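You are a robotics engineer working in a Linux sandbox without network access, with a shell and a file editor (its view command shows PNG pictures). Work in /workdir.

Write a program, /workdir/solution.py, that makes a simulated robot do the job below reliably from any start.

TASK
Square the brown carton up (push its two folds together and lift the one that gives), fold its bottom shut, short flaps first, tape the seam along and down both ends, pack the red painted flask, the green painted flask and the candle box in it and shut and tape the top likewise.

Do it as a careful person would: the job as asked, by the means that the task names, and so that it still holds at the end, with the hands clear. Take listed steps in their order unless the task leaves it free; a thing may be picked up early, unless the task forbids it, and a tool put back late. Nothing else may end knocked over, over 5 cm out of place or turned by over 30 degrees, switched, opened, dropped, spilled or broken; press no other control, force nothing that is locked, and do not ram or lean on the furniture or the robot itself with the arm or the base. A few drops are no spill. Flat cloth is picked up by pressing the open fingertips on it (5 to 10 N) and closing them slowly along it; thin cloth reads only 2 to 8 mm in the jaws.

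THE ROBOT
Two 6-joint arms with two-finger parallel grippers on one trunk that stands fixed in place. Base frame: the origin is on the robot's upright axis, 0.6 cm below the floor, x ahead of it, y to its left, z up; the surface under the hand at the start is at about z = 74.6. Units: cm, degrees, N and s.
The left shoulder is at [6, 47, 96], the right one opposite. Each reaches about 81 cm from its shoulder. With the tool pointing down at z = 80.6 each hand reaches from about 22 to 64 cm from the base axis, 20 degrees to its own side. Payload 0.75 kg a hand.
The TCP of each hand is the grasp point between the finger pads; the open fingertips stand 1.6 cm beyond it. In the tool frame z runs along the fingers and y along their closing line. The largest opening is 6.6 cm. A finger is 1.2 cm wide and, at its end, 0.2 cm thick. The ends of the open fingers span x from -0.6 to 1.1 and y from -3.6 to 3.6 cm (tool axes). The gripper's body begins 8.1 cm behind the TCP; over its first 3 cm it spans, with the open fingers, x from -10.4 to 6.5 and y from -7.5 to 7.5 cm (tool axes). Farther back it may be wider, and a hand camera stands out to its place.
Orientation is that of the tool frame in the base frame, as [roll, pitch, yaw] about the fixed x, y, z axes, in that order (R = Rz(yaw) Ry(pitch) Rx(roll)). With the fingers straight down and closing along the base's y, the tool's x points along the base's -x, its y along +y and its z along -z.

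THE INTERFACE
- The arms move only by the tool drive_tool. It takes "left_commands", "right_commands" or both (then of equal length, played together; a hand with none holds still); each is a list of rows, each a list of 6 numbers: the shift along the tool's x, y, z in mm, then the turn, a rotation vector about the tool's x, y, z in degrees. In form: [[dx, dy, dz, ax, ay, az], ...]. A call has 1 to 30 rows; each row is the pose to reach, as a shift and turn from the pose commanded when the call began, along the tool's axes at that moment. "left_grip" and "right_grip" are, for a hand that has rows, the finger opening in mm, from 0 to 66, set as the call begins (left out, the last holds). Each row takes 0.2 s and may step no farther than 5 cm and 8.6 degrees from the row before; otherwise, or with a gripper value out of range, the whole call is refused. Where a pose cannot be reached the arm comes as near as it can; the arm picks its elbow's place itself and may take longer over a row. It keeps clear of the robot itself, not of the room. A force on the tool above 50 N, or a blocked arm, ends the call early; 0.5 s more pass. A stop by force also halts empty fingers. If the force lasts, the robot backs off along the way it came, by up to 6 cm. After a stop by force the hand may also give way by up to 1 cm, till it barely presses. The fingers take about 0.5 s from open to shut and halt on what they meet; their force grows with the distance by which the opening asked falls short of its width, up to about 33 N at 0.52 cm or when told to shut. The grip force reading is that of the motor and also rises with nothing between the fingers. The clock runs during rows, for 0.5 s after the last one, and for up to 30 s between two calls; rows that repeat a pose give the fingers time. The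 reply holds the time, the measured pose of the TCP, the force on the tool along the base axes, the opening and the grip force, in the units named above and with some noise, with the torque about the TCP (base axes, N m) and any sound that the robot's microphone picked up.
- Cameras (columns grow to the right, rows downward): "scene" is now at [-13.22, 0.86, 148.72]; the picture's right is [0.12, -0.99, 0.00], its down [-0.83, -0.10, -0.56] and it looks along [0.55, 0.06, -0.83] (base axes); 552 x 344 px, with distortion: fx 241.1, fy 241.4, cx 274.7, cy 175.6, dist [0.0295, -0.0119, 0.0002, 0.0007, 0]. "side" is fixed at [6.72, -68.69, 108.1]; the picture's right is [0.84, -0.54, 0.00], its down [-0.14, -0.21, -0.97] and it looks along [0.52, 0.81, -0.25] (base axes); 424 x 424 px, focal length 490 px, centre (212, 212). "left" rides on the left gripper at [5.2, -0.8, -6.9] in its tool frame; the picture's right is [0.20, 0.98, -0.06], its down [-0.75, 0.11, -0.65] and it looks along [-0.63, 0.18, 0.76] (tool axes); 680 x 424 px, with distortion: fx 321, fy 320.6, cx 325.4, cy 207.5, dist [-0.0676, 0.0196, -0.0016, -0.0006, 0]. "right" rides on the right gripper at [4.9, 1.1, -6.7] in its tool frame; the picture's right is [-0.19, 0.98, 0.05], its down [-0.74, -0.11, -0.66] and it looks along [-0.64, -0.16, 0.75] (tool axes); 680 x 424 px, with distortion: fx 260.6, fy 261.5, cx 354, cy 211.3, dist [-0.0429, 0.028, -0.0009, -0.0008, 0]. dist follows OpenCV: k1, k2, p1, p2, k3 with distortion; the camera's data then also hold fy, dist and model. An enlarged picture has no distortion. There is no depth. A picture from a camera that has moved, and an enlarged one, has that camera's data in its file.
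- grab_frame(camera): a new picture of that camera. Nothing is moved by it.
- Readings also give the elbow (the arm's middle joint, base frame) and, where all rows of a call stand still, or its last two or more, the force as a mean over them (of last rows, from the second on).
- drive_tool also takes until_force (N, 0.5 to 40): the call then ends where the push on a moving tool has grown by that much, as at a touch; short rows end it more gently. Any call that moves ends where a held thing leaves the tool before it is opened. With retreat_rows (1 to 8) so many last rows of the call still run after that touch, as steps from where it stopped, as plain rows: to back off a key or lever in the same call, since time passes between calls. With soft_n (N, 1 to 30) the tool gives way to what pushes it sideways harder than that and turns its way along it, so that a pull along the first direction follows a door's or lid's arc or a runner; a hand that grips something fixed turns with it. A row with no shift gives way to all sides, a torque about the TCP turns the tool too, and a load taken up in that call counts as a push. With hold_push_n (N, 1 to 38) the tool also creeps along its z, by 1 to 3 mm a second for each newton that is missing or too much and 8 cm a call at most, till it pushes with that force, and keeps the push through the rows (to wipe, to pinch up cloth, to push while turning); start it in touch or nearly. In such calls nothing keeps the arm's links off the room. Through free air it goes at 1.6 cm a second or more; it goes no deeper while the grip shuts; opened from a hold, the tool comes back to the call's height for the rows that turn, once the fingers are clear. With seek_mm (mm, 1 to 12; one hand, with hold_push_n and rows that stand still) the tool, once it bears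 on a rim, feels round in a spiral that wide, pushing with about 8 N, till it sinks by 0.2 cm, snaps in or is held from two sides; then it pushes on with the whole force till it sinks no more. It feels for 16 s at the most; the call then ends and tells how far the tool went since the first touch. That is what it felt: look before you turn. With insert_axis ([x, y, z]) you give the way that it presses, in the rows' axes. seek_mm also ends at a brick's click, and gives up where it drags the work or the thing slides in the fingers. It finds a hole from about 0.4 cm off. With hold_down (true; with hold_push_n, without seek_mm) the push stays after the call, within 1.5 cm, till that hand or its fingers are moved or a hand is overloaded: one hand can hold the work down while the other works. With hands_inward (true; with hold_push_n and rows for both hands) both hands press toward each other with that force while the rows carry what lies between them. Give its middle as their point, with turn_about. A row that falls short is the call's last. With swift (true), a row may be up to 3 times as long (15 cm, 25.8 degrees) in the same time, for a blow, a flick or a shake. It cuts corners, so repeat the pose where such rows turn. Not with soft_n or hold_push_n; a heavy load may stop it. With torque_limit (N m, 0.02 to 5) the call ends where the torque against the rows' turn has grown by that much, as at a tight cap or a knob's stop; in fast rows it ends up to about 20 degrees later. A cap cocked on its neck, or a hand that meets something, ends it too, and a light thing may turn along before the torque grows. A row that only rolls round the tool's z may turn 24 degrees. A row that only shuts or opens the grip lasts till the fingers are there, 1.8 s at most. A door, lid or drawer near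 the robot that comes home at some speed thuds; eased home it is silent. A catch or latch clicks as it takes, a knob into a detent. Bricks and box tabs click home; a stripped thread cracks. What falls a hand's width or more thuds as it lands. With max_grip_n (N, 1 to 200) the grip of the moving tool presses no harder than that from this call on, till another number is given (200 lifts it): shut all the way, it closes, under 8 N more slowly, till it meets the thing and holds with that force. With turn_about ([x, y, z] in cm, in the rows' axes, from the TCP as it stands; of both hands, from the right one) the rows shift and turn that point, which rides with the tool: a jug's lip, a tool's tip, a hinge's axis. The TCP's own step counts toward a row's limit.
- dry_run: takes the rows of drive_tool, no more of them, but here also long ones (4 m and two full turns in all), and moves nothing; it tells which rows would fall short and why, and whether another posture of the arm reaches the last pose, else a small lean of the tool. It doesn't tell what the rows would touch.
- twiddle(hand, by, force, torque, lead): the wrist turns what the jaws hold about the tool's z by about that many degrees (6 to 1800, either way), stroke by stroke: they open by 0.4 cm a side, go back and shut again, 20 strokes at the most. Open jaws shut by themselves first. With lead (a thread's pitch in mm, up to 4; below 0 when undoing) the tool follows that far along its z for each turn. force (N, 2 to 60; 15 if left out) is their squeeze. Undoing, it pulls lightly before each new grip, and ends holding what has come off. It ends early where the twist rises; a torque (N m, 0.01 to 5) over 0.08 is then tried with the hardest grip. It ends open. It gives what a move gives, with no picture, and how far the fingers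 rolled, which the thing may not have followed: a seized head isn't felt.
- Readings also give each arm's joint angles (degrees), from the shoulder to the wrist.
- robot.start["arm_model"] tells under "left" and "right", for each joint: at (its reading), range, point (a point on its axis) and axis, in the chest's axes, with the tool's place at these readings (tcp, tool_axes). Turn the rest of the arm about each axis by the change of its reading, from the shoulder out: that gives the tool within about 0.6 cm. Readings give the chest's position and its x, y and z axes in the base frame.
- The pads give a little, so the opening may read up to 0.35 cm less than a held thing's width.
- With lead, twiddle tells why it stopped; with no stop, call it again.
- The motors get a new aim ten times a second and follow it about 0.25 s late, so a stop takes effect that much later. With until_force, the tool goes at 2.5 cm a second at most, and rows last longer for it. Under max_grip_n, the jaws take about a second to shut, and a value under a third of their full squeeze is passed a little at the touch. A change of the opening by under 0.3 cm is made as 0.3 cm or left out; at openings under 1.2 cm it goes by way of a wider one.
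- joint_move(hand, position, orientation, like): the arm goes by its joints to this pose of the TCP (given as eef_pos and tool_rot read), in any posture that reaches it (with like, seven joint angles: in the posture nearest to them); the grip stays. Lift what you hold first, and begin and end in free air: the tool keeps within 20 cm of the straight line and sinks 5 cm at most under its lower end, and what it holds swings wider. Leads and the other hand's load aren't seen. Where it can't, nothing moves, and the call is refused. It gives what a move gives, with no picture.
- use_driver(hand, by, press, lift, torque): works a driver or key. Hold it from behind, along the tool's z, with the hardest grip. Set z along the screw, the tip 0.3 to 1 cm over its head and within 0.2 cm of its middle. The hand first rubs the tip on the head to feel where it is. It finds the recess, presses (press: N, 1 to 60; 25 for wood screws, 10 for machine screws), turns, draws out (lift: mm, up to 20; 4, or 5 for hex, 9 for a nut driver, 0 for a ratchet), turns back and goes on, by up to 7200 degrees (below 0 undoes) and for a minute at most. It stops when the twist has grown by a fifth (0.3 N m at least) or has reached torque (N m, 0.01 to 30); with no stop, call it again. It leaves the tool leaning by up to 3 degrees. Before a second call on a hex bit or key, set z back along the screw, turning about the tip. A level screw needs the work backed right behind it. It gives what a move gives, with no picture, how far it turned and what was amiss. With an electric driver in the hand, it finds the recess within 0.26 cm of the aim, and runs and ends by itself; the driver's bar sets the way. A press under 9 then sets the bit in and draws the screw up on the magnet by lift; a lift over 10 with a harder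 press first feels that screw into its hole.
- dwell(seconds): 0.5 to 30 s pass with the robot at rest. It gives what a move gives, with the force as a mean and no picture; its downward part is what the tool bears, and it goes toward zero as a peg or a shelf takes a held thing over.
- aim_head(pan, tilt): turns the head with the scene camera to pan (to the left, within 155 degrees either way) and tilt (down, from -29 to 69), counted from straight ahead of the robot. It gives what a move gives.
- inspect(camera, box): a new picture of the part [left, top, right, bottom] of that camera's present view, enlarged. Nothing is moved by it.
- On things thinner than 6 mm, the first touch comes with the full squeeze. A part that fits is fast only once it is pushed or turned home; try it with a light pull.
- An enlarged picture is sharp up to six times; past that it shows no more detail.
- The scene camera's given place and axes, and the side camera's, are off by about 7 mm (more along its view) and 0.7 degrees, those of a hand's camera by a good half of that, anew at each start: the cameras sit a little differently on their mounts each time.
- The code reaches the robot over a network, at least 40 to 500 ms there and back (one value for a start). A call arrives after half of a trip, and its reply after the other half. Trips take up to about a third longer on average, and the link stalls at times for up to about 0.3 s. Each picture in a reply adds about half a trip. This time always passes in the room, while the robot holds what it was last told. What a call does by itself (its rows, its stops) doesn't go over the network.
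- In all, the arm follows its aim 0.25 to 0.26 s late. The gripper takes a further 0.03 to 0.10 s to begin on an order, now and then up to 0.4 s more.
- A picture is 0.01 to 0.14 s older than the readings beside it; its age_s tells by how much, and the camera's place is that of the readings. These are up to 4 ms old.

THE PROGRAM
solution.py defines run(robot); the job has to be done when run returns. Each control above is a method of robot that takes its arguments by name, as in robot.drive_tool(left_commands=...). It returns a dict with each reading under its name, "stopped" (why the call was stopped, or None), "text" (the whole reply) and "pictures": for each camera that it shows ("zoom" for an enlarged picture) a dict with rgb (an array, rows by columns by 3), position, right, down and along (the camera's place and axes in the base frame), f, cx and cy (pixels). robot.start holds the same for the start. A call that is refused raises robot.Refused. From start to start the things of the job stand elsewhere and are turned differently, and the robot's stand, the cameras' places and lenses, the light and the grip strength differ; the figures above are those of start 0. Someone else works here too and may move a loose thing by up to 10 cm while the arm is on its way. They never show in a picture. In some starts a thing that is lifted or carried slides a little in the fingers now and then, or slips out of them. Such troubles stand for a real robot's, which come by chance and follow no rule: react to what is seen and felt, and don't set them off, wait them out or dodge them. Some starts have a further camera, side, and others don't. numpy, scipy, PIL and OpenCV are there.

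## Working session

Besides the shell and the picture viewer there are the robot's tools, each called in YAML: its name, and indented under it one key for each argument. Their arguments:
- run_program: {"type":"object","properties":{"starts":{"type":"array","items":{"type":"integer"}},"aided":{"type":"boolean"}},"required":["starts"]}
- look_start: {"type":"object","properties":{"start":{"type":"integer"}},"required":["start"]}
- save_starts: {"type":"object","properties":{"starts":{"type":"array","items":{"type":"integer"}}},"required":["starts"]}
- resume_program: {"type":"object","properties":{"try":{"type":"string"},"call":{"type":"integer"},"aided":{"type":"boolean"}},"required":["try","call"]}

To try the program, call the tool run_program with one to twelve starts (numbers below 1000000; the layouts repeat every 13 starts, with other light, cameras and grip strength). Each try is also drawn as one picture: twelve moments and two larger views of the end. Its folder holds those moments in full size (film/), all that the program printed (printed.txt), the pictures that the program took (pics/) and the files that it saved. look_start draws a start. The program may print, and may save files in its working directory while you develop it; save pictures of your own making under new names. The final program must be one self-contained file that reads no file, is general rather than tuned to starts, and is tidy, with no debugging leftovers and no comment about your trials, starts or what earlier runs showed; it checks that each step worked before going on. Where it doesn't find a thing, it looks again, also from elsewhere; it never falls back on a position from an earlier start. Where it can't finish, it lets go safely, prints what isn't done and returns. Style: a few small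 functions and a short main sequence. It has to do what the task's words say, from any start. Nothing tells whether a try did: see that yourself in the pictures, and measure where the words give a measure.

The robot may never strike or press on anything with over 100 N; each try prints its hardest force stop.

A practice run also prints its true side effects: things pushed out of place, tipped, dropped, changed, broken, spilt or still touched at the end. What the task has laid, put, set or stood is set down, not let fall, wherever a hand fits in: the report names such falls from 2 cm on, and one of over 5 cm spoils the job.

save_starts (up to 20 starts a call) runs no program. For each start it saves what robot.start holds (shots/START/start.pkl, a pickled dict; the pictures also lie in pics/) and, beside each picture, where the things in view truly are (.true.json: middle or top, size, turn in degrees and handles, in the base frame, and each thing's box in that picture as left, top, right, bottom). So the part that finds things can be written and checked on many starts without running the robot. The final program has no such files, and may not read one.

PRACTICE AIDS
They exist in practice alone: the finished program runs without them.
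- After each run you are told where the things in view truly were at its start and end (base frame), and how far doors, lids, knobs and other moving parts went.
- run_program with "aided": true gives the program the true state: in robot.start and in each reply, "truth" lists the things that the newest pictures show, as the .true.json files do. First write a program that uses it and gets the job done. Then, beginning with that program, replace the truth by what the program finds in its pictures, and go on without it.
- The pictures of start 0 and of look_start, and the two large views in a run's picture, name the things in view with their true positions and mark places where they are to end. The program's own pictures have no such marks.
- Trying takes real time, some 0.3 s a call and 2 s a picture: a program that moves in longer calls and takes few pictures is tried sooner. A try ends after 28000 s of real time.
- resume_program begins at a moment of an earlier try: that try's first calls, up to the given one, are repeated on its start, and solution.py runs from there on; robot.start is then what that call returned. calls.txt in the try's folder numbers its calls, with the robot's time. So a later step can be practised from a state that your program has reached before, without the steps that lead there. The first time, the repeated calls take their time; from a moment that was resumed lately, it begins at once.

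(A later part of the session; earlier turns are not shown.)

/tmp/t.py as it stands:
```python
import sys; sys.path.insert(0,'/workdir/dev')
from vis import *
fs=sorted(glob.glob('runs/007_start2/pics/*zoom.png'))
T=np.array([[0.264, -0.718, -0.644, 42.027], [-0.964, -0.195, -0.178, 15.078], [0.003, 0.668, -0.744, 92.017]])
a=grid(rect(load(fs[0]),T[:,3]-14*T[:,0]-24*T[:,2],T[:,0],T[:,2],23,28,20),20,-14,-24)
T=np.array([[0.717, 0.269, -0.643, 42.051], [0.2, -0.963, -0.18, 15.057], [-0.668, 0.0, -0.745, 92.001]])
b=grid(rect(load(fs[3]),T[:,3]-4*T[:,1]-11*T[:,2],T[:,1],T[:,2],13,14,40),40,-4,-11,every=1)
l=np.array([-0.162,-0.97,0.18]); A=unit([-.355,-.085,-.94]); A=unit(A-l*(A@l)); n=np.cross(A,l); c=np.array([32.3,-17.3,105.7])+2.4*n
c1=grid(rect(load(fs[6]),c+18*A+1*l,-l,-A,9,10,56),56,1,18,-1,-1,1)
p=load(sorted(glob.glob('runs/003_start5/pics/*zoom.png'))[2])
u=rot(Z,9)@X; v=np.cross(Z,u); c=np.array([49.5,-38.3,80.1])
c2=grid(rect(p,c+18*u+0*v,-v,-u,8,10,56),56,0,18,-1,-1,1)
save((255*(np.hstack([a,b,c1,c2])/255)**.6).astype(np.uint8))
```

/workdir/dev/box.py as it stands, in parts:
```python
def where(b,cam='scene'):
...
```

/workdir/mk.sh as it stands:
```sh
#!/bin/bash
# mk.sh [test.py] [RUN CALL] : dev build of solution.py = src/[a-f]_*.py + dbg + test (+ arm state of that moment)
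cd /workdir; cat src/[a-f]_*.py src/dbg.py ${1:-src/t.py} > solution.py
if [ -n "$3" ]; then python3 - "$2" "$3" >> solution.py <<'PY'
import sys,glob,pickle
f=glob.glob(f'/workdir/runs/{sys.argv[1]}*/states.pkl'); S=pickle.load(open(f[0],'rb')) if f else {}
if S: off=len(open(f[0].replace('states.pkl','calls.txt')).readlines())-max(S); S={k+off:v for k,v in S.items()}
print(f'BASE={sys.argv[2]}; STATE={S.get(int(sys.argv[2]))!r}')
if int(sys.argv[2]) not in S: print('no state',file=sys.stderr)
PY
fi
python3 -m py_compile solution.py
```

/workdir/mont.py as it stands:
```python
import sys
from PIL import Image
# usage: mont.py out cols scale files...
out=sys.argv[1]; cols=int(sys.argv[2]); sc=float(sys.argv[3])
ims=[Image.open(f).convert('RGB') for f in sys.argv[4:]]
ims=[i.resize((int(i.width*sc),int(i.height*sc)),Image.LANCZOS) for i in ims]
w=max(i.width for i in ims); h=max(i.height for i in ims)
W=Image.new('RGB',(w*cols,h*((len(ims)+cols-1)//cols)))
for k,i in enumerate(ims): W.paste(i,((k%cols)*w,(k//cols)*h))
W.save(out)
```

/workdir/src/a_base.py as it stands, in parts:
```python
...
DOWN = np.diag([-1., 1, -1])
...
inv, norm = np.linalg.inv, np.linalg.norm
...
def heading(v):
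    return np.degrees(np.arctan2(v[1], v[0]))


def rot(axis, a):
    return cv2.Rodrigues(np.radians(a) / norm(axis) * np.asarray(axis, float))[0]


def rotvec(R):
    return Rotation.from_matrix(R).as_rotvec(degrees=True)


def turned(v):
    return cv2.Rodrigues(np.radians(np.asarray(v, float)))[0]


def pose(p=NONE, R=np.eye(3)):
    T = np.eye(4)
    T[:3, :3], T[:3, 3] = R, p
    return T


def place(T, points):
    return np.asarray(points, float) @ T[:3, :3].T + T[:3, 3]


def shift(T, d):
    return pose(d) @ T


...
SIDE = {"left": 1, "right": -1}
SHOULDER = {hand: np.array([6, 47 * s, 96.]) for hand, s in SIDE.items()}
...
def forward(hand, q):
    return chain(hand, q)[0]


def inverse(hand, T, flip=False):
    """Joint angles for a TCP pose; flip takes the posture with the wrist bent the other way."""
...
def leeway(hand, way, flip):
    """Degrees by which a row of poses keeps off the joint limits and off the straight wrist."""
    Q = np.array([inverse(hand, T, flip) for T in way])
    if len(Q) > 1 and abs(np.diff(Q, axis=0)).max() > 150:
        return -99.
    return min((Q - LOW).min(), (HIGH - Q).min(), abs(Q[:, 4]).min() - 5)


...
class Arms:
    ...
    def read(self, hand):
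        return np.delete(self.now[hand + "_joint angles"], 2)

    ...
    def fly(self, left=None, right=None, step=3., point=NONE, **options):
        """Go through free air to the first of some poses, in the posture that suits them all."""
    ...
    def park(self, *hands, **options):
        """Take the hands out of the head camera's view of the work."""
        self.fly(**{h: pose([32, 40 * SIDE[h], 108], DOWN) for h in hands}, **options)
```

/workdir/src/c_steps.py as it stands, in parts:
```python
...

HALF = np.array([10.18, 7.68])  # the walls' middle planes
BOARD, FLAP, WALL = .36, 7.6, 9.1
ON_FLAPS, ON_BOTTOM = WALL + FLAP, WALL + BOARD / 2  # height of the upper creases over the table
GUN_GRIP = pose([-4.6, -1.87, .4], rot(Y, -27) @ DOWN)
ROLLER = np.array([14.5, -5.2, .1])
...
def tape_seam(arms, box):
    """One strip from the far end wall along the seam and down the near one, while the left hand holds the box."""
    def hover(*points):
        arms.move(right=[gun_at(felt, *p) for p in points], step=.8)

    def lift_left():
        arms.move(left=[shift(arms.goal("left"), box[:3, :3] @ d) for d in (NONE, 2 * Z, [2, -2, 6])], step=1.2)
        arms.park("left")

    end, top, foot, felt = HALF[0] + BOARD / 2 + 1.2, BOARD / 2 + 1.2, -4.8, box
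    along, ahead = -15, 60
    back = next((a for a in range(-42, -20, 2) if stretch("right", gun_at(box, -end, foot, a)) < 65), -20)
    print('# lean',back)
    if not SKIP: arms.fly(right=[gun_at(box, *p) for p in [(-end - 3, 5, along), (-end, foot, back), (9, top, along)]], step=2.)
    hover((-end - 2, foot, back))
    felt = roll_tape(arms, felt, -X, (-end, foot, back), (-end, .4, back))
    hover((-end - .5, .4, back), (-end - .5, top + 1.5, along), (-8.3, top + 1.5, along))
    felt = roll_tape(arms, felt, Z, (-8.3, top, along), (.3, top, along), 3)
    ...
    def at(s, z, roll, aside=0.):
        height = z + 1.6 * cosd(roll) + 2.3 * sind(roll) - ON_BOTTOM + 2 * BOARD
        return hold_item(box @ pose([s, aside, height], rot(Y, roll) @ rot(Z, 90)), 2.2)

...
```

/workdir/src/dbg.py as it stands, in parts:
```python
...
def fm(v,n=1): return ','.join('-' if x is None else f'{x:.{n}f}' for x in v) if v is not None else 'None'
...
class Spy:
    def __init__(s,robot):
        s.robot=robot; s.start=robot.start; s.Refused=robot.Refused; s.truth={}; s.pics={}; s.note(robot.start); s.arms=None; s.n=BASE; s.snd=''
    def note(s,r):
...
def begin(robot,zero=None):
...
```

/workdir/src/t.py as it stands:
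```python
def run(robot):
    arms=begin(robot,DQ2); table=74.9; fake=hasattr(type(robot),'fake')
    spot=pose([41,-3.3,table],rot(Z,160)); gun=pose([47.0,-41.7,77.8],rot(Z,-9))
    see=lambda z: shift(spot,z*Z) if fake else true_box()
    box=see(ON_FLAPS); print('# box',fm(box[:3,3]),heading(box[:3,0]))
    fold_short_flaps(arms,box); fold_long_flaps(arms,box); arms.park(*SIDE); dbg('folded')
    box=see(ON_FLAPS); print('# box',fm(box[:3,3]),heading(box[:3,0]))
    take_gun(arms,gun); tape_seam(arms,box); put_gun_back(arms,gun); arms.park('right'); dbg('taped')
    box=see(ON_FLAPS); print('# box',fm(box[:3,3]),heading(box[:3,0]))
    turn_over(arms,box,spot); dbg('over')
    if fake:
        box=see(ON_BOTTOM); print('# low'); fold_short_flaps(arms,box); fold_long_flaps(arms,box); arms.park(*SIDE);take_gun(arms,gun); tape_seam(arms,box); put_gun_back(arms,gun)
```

View /tmp/a.png

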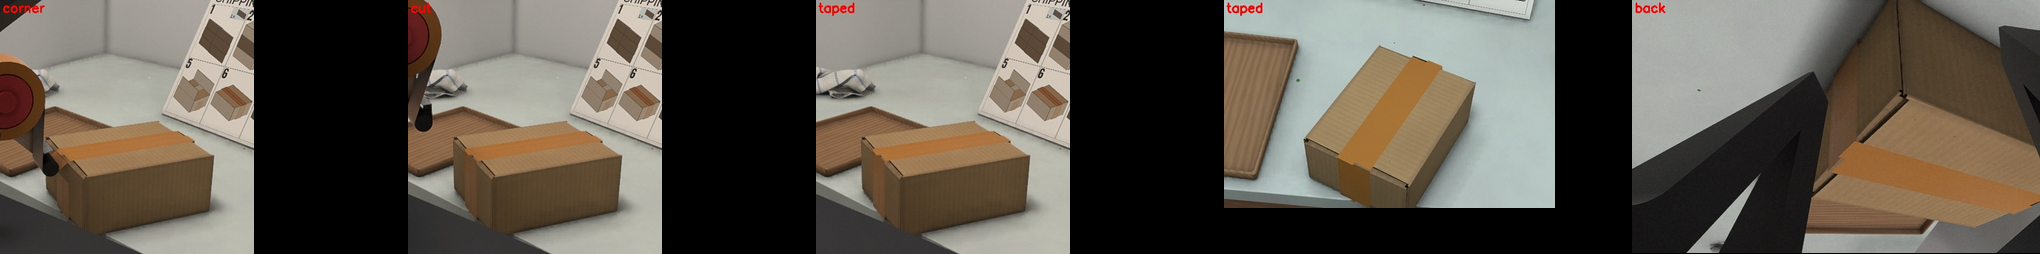

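```bash
cd /workdir
sed -i 's/s.robot=robot; s.start=robot.start;/s.snd=""; s.robot=robot; s.start=robot.start;/' src/dbg.py
python3 - <<'EOF'
s=open('/workdir/src/c_steps.py').read()
s=s.replace("BOARD / 2 + 1.2, -4.8, box","BOARD / 2 + 1.2, -3.9, box")
open('/workdir/src/c_steps.py','w').write(s)
EOF
cat dev/e2.py | cut -c1-220; echo ------; cat dev/an2.py | cut -c1-220; echo -----; cat dev/an3.py | cut -c1-200; python3 mont.py /tmp/a.png 4 .92 $(for i in 0 1 2 3 4 5 6 7 8 9 10 11 12; do echo shots/$i/pics/000_scene.png; done)
```

```text
import pickle
def run(robot):
    b=Bot(robot,DQ2); LOG=[]
    t=b.truth['brown carton']; c=np.array(t['centre']); c[2]=t['foot_top_z'][0]
    u=rot(Z,t['yaw'])@X; v=np.cross(Z,u)
    P=lambda a,bb,z: c+a*u+bb*v+z*Z
    b.head(0,52)
    RL=lambda a:aim(u*sind(a)-Z*cosd(a),-v); RR=lambda a:aim(-u*sind(a)-Z*cosd(a),-v)
    def look(tag,pic=True):
        b.show(tag)
        for h in SG: LOG.append((h,ik(h,b.sent[h]),b.q(h),b.r[h+'_ft_force'],b.r[h+'_wrist_torque']))
        if pic: b.zoom('side',P(5,0,8),21); b.state(tag)
    b.jm('left',tip(P(-12,0,15),RL(20))); b.jm('right',tip(P(27.5,0,15),RR(24))); look('a',0)
    b.move(left=tip(P(-11.3,0,3),RL(20)),right=tip(P(27,0,3),RR(24)),left_grip=50,right_grip=50); look('b',0)
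    b.move(left=tip(P(-11.3,0,.35),RL(20)),right=tip(P(27,0,.7),RR(24)),step=.5); look('c',0)
    b.move(right=tip(P(22.5,0,.7),RR(24)),step=.5); look('d',0)
    def R(a,ex): return tip(P(9.9+15*cosd(a)+ex+min(a,45)/60,0,.7+15*sind(a)-min(a,45)/40),RR(np.interp(a,[0,20,50],[24,22,0])))
    def L(a): k=np.clip((a-55)/25,0,1); return tip(P(-11.3+k*.3,0,.35+2*k),RL(20+20*k))
    for a,ex in((10,-2.5),(12,-4),(12,-5),(12,-6),(15,-2),(25,-1),(40,-.3),(55,0),(70,0),(85,0),(97,0)):
        b.move(right=R(a,ex),left=L(a),step=.5); look((a,ex))
    b.move(right=shift(R(90,0),4*u),left=shift(L(90),-1*u+3*Z),step=1)
    look('rel')
    pickle.dump(LOG,open('log.pkl','wb'))
------
import sys; sys.path.insert(0,'/workdir/dev')
from vis import *
from scipy.optimize import least_squares
from scipy.ndimage import map_coordinates
def ztop(u): return 1.23 if u>5 else 1.23-(5-u)*0.035
segs=[]
for s in(1,-1):
    segs+=[((5.5,12.07*s),(24.5,12.07*s),(0,s)),((-9.5,11.72*s),(4.5,11.72*s),(0,s)),((24.7,5*s),(24.7,11.8*s),(1,0)),((-9.7,5*s),(-9.7,11.5*s),(-1,0)),((5.3,5*s),(5.3,11.5*s),(-1,0)),((4.7,5*s),(4.7,11.5*s),(1,0))]
segs+=[((25,-4),(25,4),(1,0)),((-10,-4),(-10,4),(-1,0))]
pts=[];nrm=[];slot=[]
for a,b,n in segs:
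    for t in np.linspace(0,1,int(np.hypot(a[0]-b[0],a[1]-b[1])*1.5)):
        x,y=np.array(a)*(1-t)+np.array(b)*t; pts.append([x,y,ztop(x)]); nrm.append([*n,0]); slot.append(n[1]==0 and abs(x-5)<1)
pts=np.array(pts); nrm=np.array(nrm); slot=np.array(slot)
def moved(pic,x,about):
    R=Rot.from_rotvec(x[3:],degrees=True).as_matrix(); p=dict(pic)
    p['position']=about+R@(pic['position']-about)+x[:3]
    for k in('right','down','along'): p[k]=R@pic[k]
    return p
def fit(pic,P,N,about):
    im=cv2.GaussianBlur(pic['rgb'].astype(np.float32),(0,0),.8)
    x=np.zeros(6)
    L=np.log(im+8)
    uv=project(pic,P.mean(0)+(P-P.mean(0))*.5); ok=(uv[:,0]>0)&(uv[:,0]<im.shape[1]-1)&(uv[:,1]>0)&(uv[:,1]<im.shape[0]-1)
    cs=L[uv[ok,1].astype(int),uv[ok,0].astype(int)]; cs=cs[cs[:,0]-cs[:,2]>.25]; ref=np.median(cs,0)
    D=L-ref; lum=D.mean(2); ch=np.linalg.norm(D-lum[...,None],axis=2)
    S=np.exp(-(ch/.14)**2-(np.minimum(lum+.1,0)/.35)**2).astype(np.float32)
    dark=cv2.dilate(cv2.morphologyEx(((im.max(2)<90)&(im[...,0]-im[...,2]<18)).astype(np.uint8),cv2.MORPH_OPEN,np.ones((9,9))),np.ones((7,7)))
    for w in(40,40,30,20,12,8,5,4,3):
        p=moved(pic,x,about); uv=project(p,P); n=project(p,P+.1*N)-uv; t=project(p,P+.1*np.cross(Z,N))-uv
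        t/=np.linalg.norm(t,axis=1)[:,None]; n-=t*(n*t).sum(1)[:,None]; n/=np.linalg.norm(n,axis=1)[:,None]
        s=np.arange(-w,w+.1,.25); q=uv[:,None]+s[None,:,None]*n[:,None]-.5
        if w>8:
            Sb=cv2.GaussianBlur(cv2.morphologyEx(S,cv2.MORPH_CLOSE,np.ones((11,11))),(0,0),1.5); g=-np.gradient(map_coordinates(Sb,[q[...,1],q[...,0]],order=1,mode='nearest'),axis=1); th=.02
        else:
            g=np.linalg.norm([np.gradient(map_coordinates(im[...,k],[q[...,1],q[...,0]],order=3,mode='nearest'),axis=1) for k in range(3)],axis=0); th=2
            Sp=map_coordinates(S,[q[...,1],q[...,0]],order=1,mode='nearest'); g*=np.minimum.accumulate(np.c_[np.repeat(Sp[:,:1],6,1),Sp[:,:-6]],axis=1)>.5
        k=g.argmax(1); e=uv+s[k][:,None]*n
        ok=(g.max(1)>th)&(e[:,0]>3)&(e[:,0]<im.shape[1]-3)&(e[:,1]>3)&(e[:,1]<im.shape[0]-3)&(k>0)&(k<len(s)-1)
        if w>8: ok&=~slot
        ok[ok]&=dark[e[ok,1].astype(int),e[ok,0].astype(int)]==0
        r=least_squares(lambda x:np.r_[((project(moved(pic,x,about),P[ok])-e[ok])*n[ok]).sum(1),x[:3]*w/4,x[3:]*w/30],x,loss='soft_l1',f_scale=w/8); x=r.x
    vis=pic['rgb'].copy()
    for a in project(moved(pic,x,about),P): cv2.circle(vis,(int(a[0]),int(a[1])),1,(255,0,0),-1)
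    for a in project(pic,P): cv2.circle(vis,(int(a[0]),int(a[1])),1,(0,0,255),-1)
    return x,np.median(abs(r.fun[:-6])),ok.mean(),vis
if __name__=='__main__':
  out={}
  for f in sorted(glob.glob('runs/006*/cal.pkl')):
    D=pickle.load(open(f,'rb')); T=D['truth']
    c=np.array(T['brown carton']['centre']); c[2]=T['brown carton']['foot_top_z'][0]
    d=np.array(T['back wall']['pivot'])-np.array(T['left wall']['centre']); d[2]=0; u=unit(d); R=np.c_[u,np.cross(Z,u),Z]
    P=c+pts@R.T; N=nrm@R.T; V=[]
    for l in D['log']:
        if l['pic'] is None: continue
        h=l['h']; x,res,fr,vis=fit(l['pic'],P,N,np.array(l['r'][h+'_eef_pos'])); V.append(vis[::2,::2])
        Rt=Rot.from_euler('xyz',l['r'][h+'_tool_rot'],degrees=True).as_matrix()
        out.setdefault((f[14:16],h),[]).append((x,res,fr,l['r'][h+'_joint angles'],Rt))
        if '36' in f: print(h[0],'base',fm(x),' tool',fm(np.r_[x[:3]@Rt,x[3:]@Rt]),f'{res:.2f} {fr:.2f}','q',fm(l['r'][h+'_joint angles'],0))
  pickle.dump(out,open('/tmp/errs.pkl','wb'))
  save(tile(V[::3],4))
-----
import sys; sys.path.insert(0,'/workdir/dev')
from vis import *
out=pickle.load(open('/tmp/errs.pkl','rb'))
for mode in(0,1):
  for (s,h),L in out.items():
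    A=[];y=[]
    for x,res,fr,q,Rt in L:
        if res>.4: continue
        T,F=fk(h,q,True)
        Jm=np.array([np.r_[np.radians(1)*np.cross(a,T[:3,3]-o),a] for o,a in F]).T
        g=np.array([np.cross((F[3][0] if j<3 else T[:3,3])-o,-Z)@a/30 for j,(o,a) in enumerate(F)])
        A.append(np.c_[Jm,np.r_[Rt,np.zeros((3,3))],np.r_[np.zeros((3,3)),Rt],(Jm*g)[:,1:5],np.r_[np.eye(3),np.zeros((3,3))]]); y.append(x)
    A=np.vstack(A); y=np.concatenate(y); w=np.tile([1/.1]*3+[1/.2]*3,len(y)//6)
    pr=np.diag(1/np.array([3]*6+[1]*3+[.3]*3+[1 if mode else 1e-3]*4+[1 if mode else .1]*3))
    p=np.linalg.lstsq(np.r_[A*w[:,None],pr],np.r_[y*w,np.zeros(len(pr))],rcond=None)[0]
    r=(A@p-y).reshape(-1,6)
    print(s,h[0],len(r),'dq',fm(p[:6]),'tool',fm(p[6:12]),'sag',fm(p[12:16]),'base',fm(p[16:]),'res',fm(r.std(0),2))
```

View /tmp/a.png

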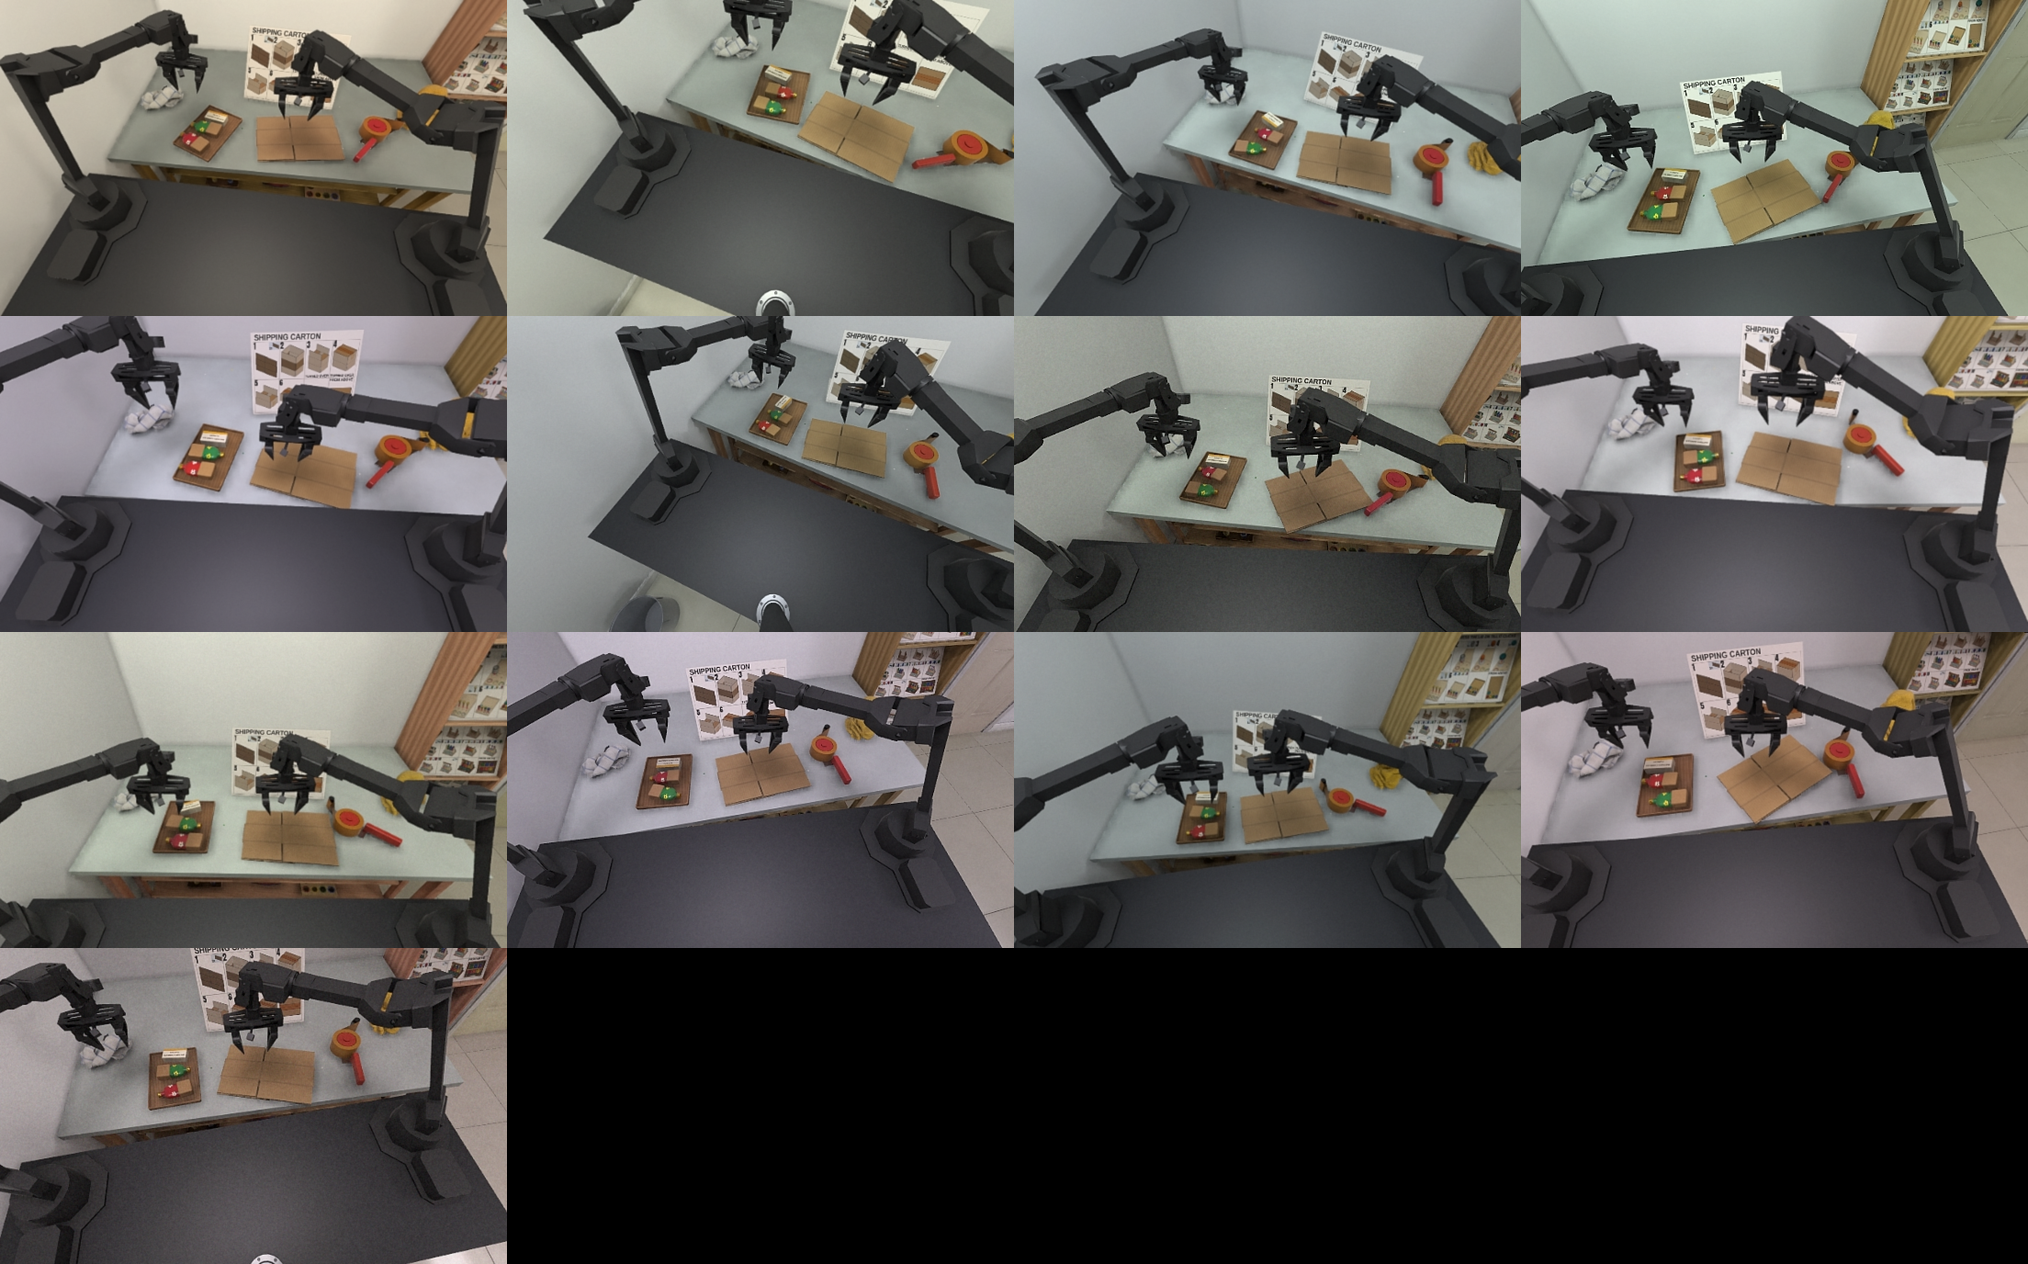

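```bash
cd /workdir && cat > src/b_vision.py <<'EOF'

# ---------------------------------------------------------------- seeing

HALF = np.array([10.18, 7.68])  # the middle planes of the carton's walls
BOARD, FLAP, WALL = .36, 7.6, 9.1
ON_FLAPS, ON_BOTTOM = WALL + FLAP, WALL + BOARD / 2  # height of the upper creases over the table


def nudge(v):
    return pose(v[:3], turned(v[3:6]))


def spread(T):
    return np.r_[T[:3, 3], rotvec(T[:3, :3])]


def camera_pose(picture):
    return pose(picture["position"], np.c_[picture["right"], picture["down"], picture["along"]])


class View:
    """A picture, freed of distortion and colour cast, with the pose of its camera."""

    def __init__(self, picture, T):
        f, rgb = picture["f"], picture["rgb"]
        self.pose = T
        self.K = np.array([[f, 0, picture["cx"] - .5], [0, picture.get("fy") or f, picture["cy"] - .5], [0, 0, 1]])
        if picture.get("dist") is not None:
            rgb = cv2.undistort(rgb, self.K, np.array(picture["dist"], float))
        rgb = cv2.GaussianBlur(rgb.astype(np.float32), (0, 0), .8)
        self.rgb = rgb / np.median(rgb[rgb[..., 2] >= np.percentile(rgb[..., 2], 85)], axis=0)

    def project(self, points):
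        p = place(inv(self.pose), points) @ self.K.T
        return p[..., :2] / np.maximum(p[..., 2:], 1)


def sample(image, at):
    return map_coordinates(image, [at[..., 1], at[..., 0]], order=1, cval=np.nan)


def ramp(value, low, high):
    return np.clip((value - low) / (high - low), 0, 1)


def brown(view):
    """How much each pixel looks like card; nan where the dark robot hides the scene."""
    r, g, b = view.rgb.transpose(2, 0, 1)
    warm = (r - b) / (r + b + .08)
    robot = cv2.morphologyEx(np.uint8((r < .42) & (warm < .12)), cv2.MORPH_OPEN, np.ones((7, 7)))
    return np.where(cv2.dilate(robot, np.ones((7, 7))), np.nan, ramp(warm, .06, .2))


def block(x, y, z):
    return np.array(np.meshgrid(x, y, z), float).reshape(3, -1).T


def outline(view, parts, gap=5):
    """Points on the outline of some convex parts, as weights of their corners, and their outward normals."""
    uv = view.project(np.vstack(parts))
    ends = np.cumsum([0] + [len(part) for part in parts])
    covered, weights, normals = np.zeros(view.rgb.shape[:2], np.float32), [], []
    for first, last in zip(ends, ends[1:]):
        hull = first + cv2.convexHull(np.float32(uv[first:last]), returnPoints=False).ravel()
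        cv2.fillConvexPoly(covered, np.int32(16 * uv[hull].clip(-9999, 9999)), 1, shift=4)
        for i, j in zip(hull, np.roll(hull, -1)):
            d = uv[j] - uv[i]
            count = min(60, int(norm(d) / gap + .5))
            for k in (np.arange(count) + .5) / max(count, 1):
                weights.append(np.bincount([i, j], [1 - k, k], len(uv)))
                normals.append([d[1] / norm(d), -d[0] / norm(d)])
    weights, normals = np.array(weights), np.array(normals)
    free = ~(sample(covered, weights @ uv + 3 * normals) + sample(covered, weights @ uv + 6 * normals) > .3)
    return weights[free], normals[free]


def search(view, colour, parts, guess, reach, turns, step=1.):
    """Pose on the table, near a guess, at which the parts' outline best divides their colour from the rest."""
    steps = np.arange(-reach, reach + .01, step)
    shifts, best = block(steps, steps, [0]), (-np.inf, guess)
    margin = .8 * step * view.K[0, 0] / norm(guess[:3, 3] - view.pose[:3, 3])
    for a in turns:
        T = pose(guess[:3, 3], rot(Z, a) @ guess[:3, :3])
        weights, normals = outline(view, [place(T, part) for part in parts], 10)
        uv = view.project(weights @ place(T, np.vstack(parts)) + shifts[:, None])
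        score = np.nansum(sample(colour, uv - margin * normals) - sample(colour, uv + margin * normals), axis=1)
        if score.max() / len(weights) > best[0]:
            best = score.max() / len(weights), shift(T, shifts[score.argmax()])
    return best[1]


def refine(view, colour, model, x, scatter, widths=(12, 8, 5, 3, 2)):
    """Parameters that lay a model's outline on the edges of a colour, and the share of it that finds an edge."""
    start = x = np.array(x, float)
    for width in widths:
        weights, normals = outline(view, model(x))
        uv, steps = view.project(weights @ np.vstack(model(x))), np.arange(-width, width + .01, .2)
        lines = uv[:, None] + steps[:, None] * normals[:, None]
        drop = sample(colour, lines - 1.2 * normals[:, None]) - sample(colour, lines + 1.2 * normals[:, None])
        drop = np.nan_to_num(drop)
        peak = drop * (abs(steps - steps[drop.argmax(1)][:, None]) < 2)
        peak = np.maximum(peak - .7 * drop.max(1, keepdims=True), 0) + 1e-9
        edges = uv + (peak @ steps / peak.sum(1))[:, None] * normals
        found = drop.max(1) > .25

        def misses(x):
            return ((view.project(weights @ np.vstack(model(x))) - edges) * normals).sum(1)[found]

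        x = least_squares(lambda x: np.r_[misses(x), (x - start) / scatter], x, loss="cauchy",
                          f_scale=width / 4, max_nfev=12).x
    shown = np.isfinite(sample(colour, uv - 3 * normals) + sample(colour, uv + 3 * normals))
    return x, (abs(misses(x)) < 1.5).sum() / max(shown.sum(), .3 * len(shown))


def flat_carton():
    """The upper side of the flat carton, from the table under its middle; x points to the right fold."""
    parts = []
    for left, right, half in (-17.5, -2.5, 4.2), (-2.5, 17.5, 4.55):
        parts += [block([left, right], [-half, half], [0]), block([left + .3, right - .3], [-half - 7.52, half + 7.52], [0])]
    return [part + np.interp(part[:, :1], [-17.5, -2.5], [.72, 1.24]) * Z for part in parts]


def lit_card(view):
    """Like brown, but falling off at the shaded sides of the flat carton too."""
    card, warm = brown(view), view.rgb[..., 0] - view.rgb[..., 2]
    return 0 * card + warm / np.median(np.r_[warm[card > .9], .3])


class Eyes:
    """The cameras, with what has been learnt about their mounts."""

    def __init__(self, arms):
        self.arms, self.robot = arms, arms.robot
        self.error = {camera: np.zeros(6) for camera in ("scene", *SIDE)}
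        self.robot.aim_head(pan=0, tilt=52)
        self.wide = self.robot.grab_frame(camera="scene")["pictures"]["scene"]

    def scene(self, centre, radius):
        """Enlarged picture from the head of what lies around a point."""
        wide = View(self.wide, camera_pose(self.wide))
        size = np.array(wide.rgb.shape[1::-1])
        half = radius * wide.K[0, 0] / norm(centre - wide.pose[:3, 3]) * size / size[1]
        box = np.clip(wide.project(centre) + [-half, half], 0, size)
        picture = self.robot.inspect(camera="scene", box=[int(v) for v in box.ravel()])["pictures"]["zoom"]
        return View(picture, wide.pose @ nudge(self.error["scene"]) @ inv(wide.pose) @ camera_pose(picture))

    def hand(self, hand):
        self.arms.now = self.robot.grab_frame(camera=hand)
        picture = self.arms.now["pictures"][hand]
        mount = inv(forward(hand, self.arms.read(hand))) @ camera_pose(picture)
        return View(picture, self.arms.at(hand) @ mount @ nudge(self.error[hand]))


def view_poses(hand, centre, count, distance=34):
    """Some widely differing TCP poses from which a hand's camera sees a point."""
    own, poses = heading(SHOULDER[hand] - centre), []
    for side, zenith, roll in block(range(-60, 61, 20), [5, 20, 35, 50], range(-150, 151, 30)):
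        R = rot(Z, own + side + 180) @ rot(Y, -zenith) @ DOWN @ rot(Z, roll)
        T = pose(centre - distance * R[:, 2], R @ rot(Y, 28)) @ pose([-5, 0, 7])
        q = inverse(hand, T)
        if leeway(hand, [T], False) > 16 and 50 < q[2] < 155 and T[2, 3] > centre[2] + 16 and T[0, 3] < centre[0] + 10:
            poses.append((q, T))
    chosen = [min(poses, key=lambda p: norm(p[0][[3, 5]]))]
    while len(chosen) < count:
        chosen.append(max(poses, key=lambda p: min(norm((p[0] - q) * [2, 2, 2, 1, 1.5, .7]) for q, _ in chosen)))
    return [T for _, T in sorted(chosen, key=lambda p: p[0][5])]
EOF
python3 - <<'EOF'
s=open('/workdir/src/c_steps.py').read()
a=s.index('HALF = np'); b=s.index('GUN_GRIP =')
s=s[:a]+s[b:]
open('/workdir/src/c_steps.py','w').write(s)
EOF
cat > src/t7.py <<'EOF'
def run(robot):
    arms=begin(robot); fake=hasattr(type(robot),'fake'); eyes=Eyes(arms); arms.park(*SIDE)
    D={'wide':eyes.wide}
    D['scene']=vars(eyes.scene(np.array([43,-10,75.]),22)); D['tray']=vars(eyes.scene(np.array([48,25,77.]),15)); D['gun']=vars(eyes.scene(np.array([45,-42,77.]),20)); D['truth']=dict(SPY.truth)
    t=SPY.truth.get('brown carton',dict(centre=[45,-2,75],yaw=-90)); c=t['centre']+rot(Z,t['yaw'])@[7.5,0,0]; D['views']=[]
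    for h in SIDE:
        for T in view_poses(h,c,10):
            arms.fly(**{h:T},step=4.); v=eyes.hand(h); D['views'].append((h,arms.read(h),vars(v),arms.arm[h].goal,arms.arm[h].play))
            if fake: print('#',h,fm(arms.read(h),0),fm(T[:3,3],0))
        arms.park(h)
    D['scene2']=vars(eyes.scene(c,15)); D['truth2']=dict(SPY.truth)
    pickle.dump(D,open('cal.pkl','wb'))
EOF
./mk.sh src/t7.py; python3 fake.py
```

```text
# left 84,36,82,-68,46,-151 25,-10,91
# left 45,20,93,13,24,-141 45,5,96
# left 33,43,54,25,66,-113 53,8,92
# left 64,14,114,-107,22,-41 36,3,95
# left 28,32,90,63,67,-2 41,10,91
# left 55,36,54,0,82,0 37,2,97
# left 83,32,90,-63,67,2 28,1,91
# left 47,14,114,107,22,41 37,4,95
# left 66,20,93,-13,24,141 31,-5,96
# left 27,36,82,68,46,151 52,9,91
# right 70,8,111,-51,38,-158 31,-7,96
# right 14,17,99,31,53,-131 49,-28,92
# right 53,30,62,-26,85,-88 44,-11,100
# right 59,-8,143,-129,22,-58 31,-16,95
# right 11,48,51,32,108,-41 51,-28,92
# right 44,6,101,0,66,0 35,-19,97
# right 77,48,51,-32,108,41 27,-3,92
# right 28,-8,143,129,22,58 38,-23,95
# right 74,17,99,-31,53,131 27,-5,92
# right 18,8,111,51,38,158 47,-24,96
```

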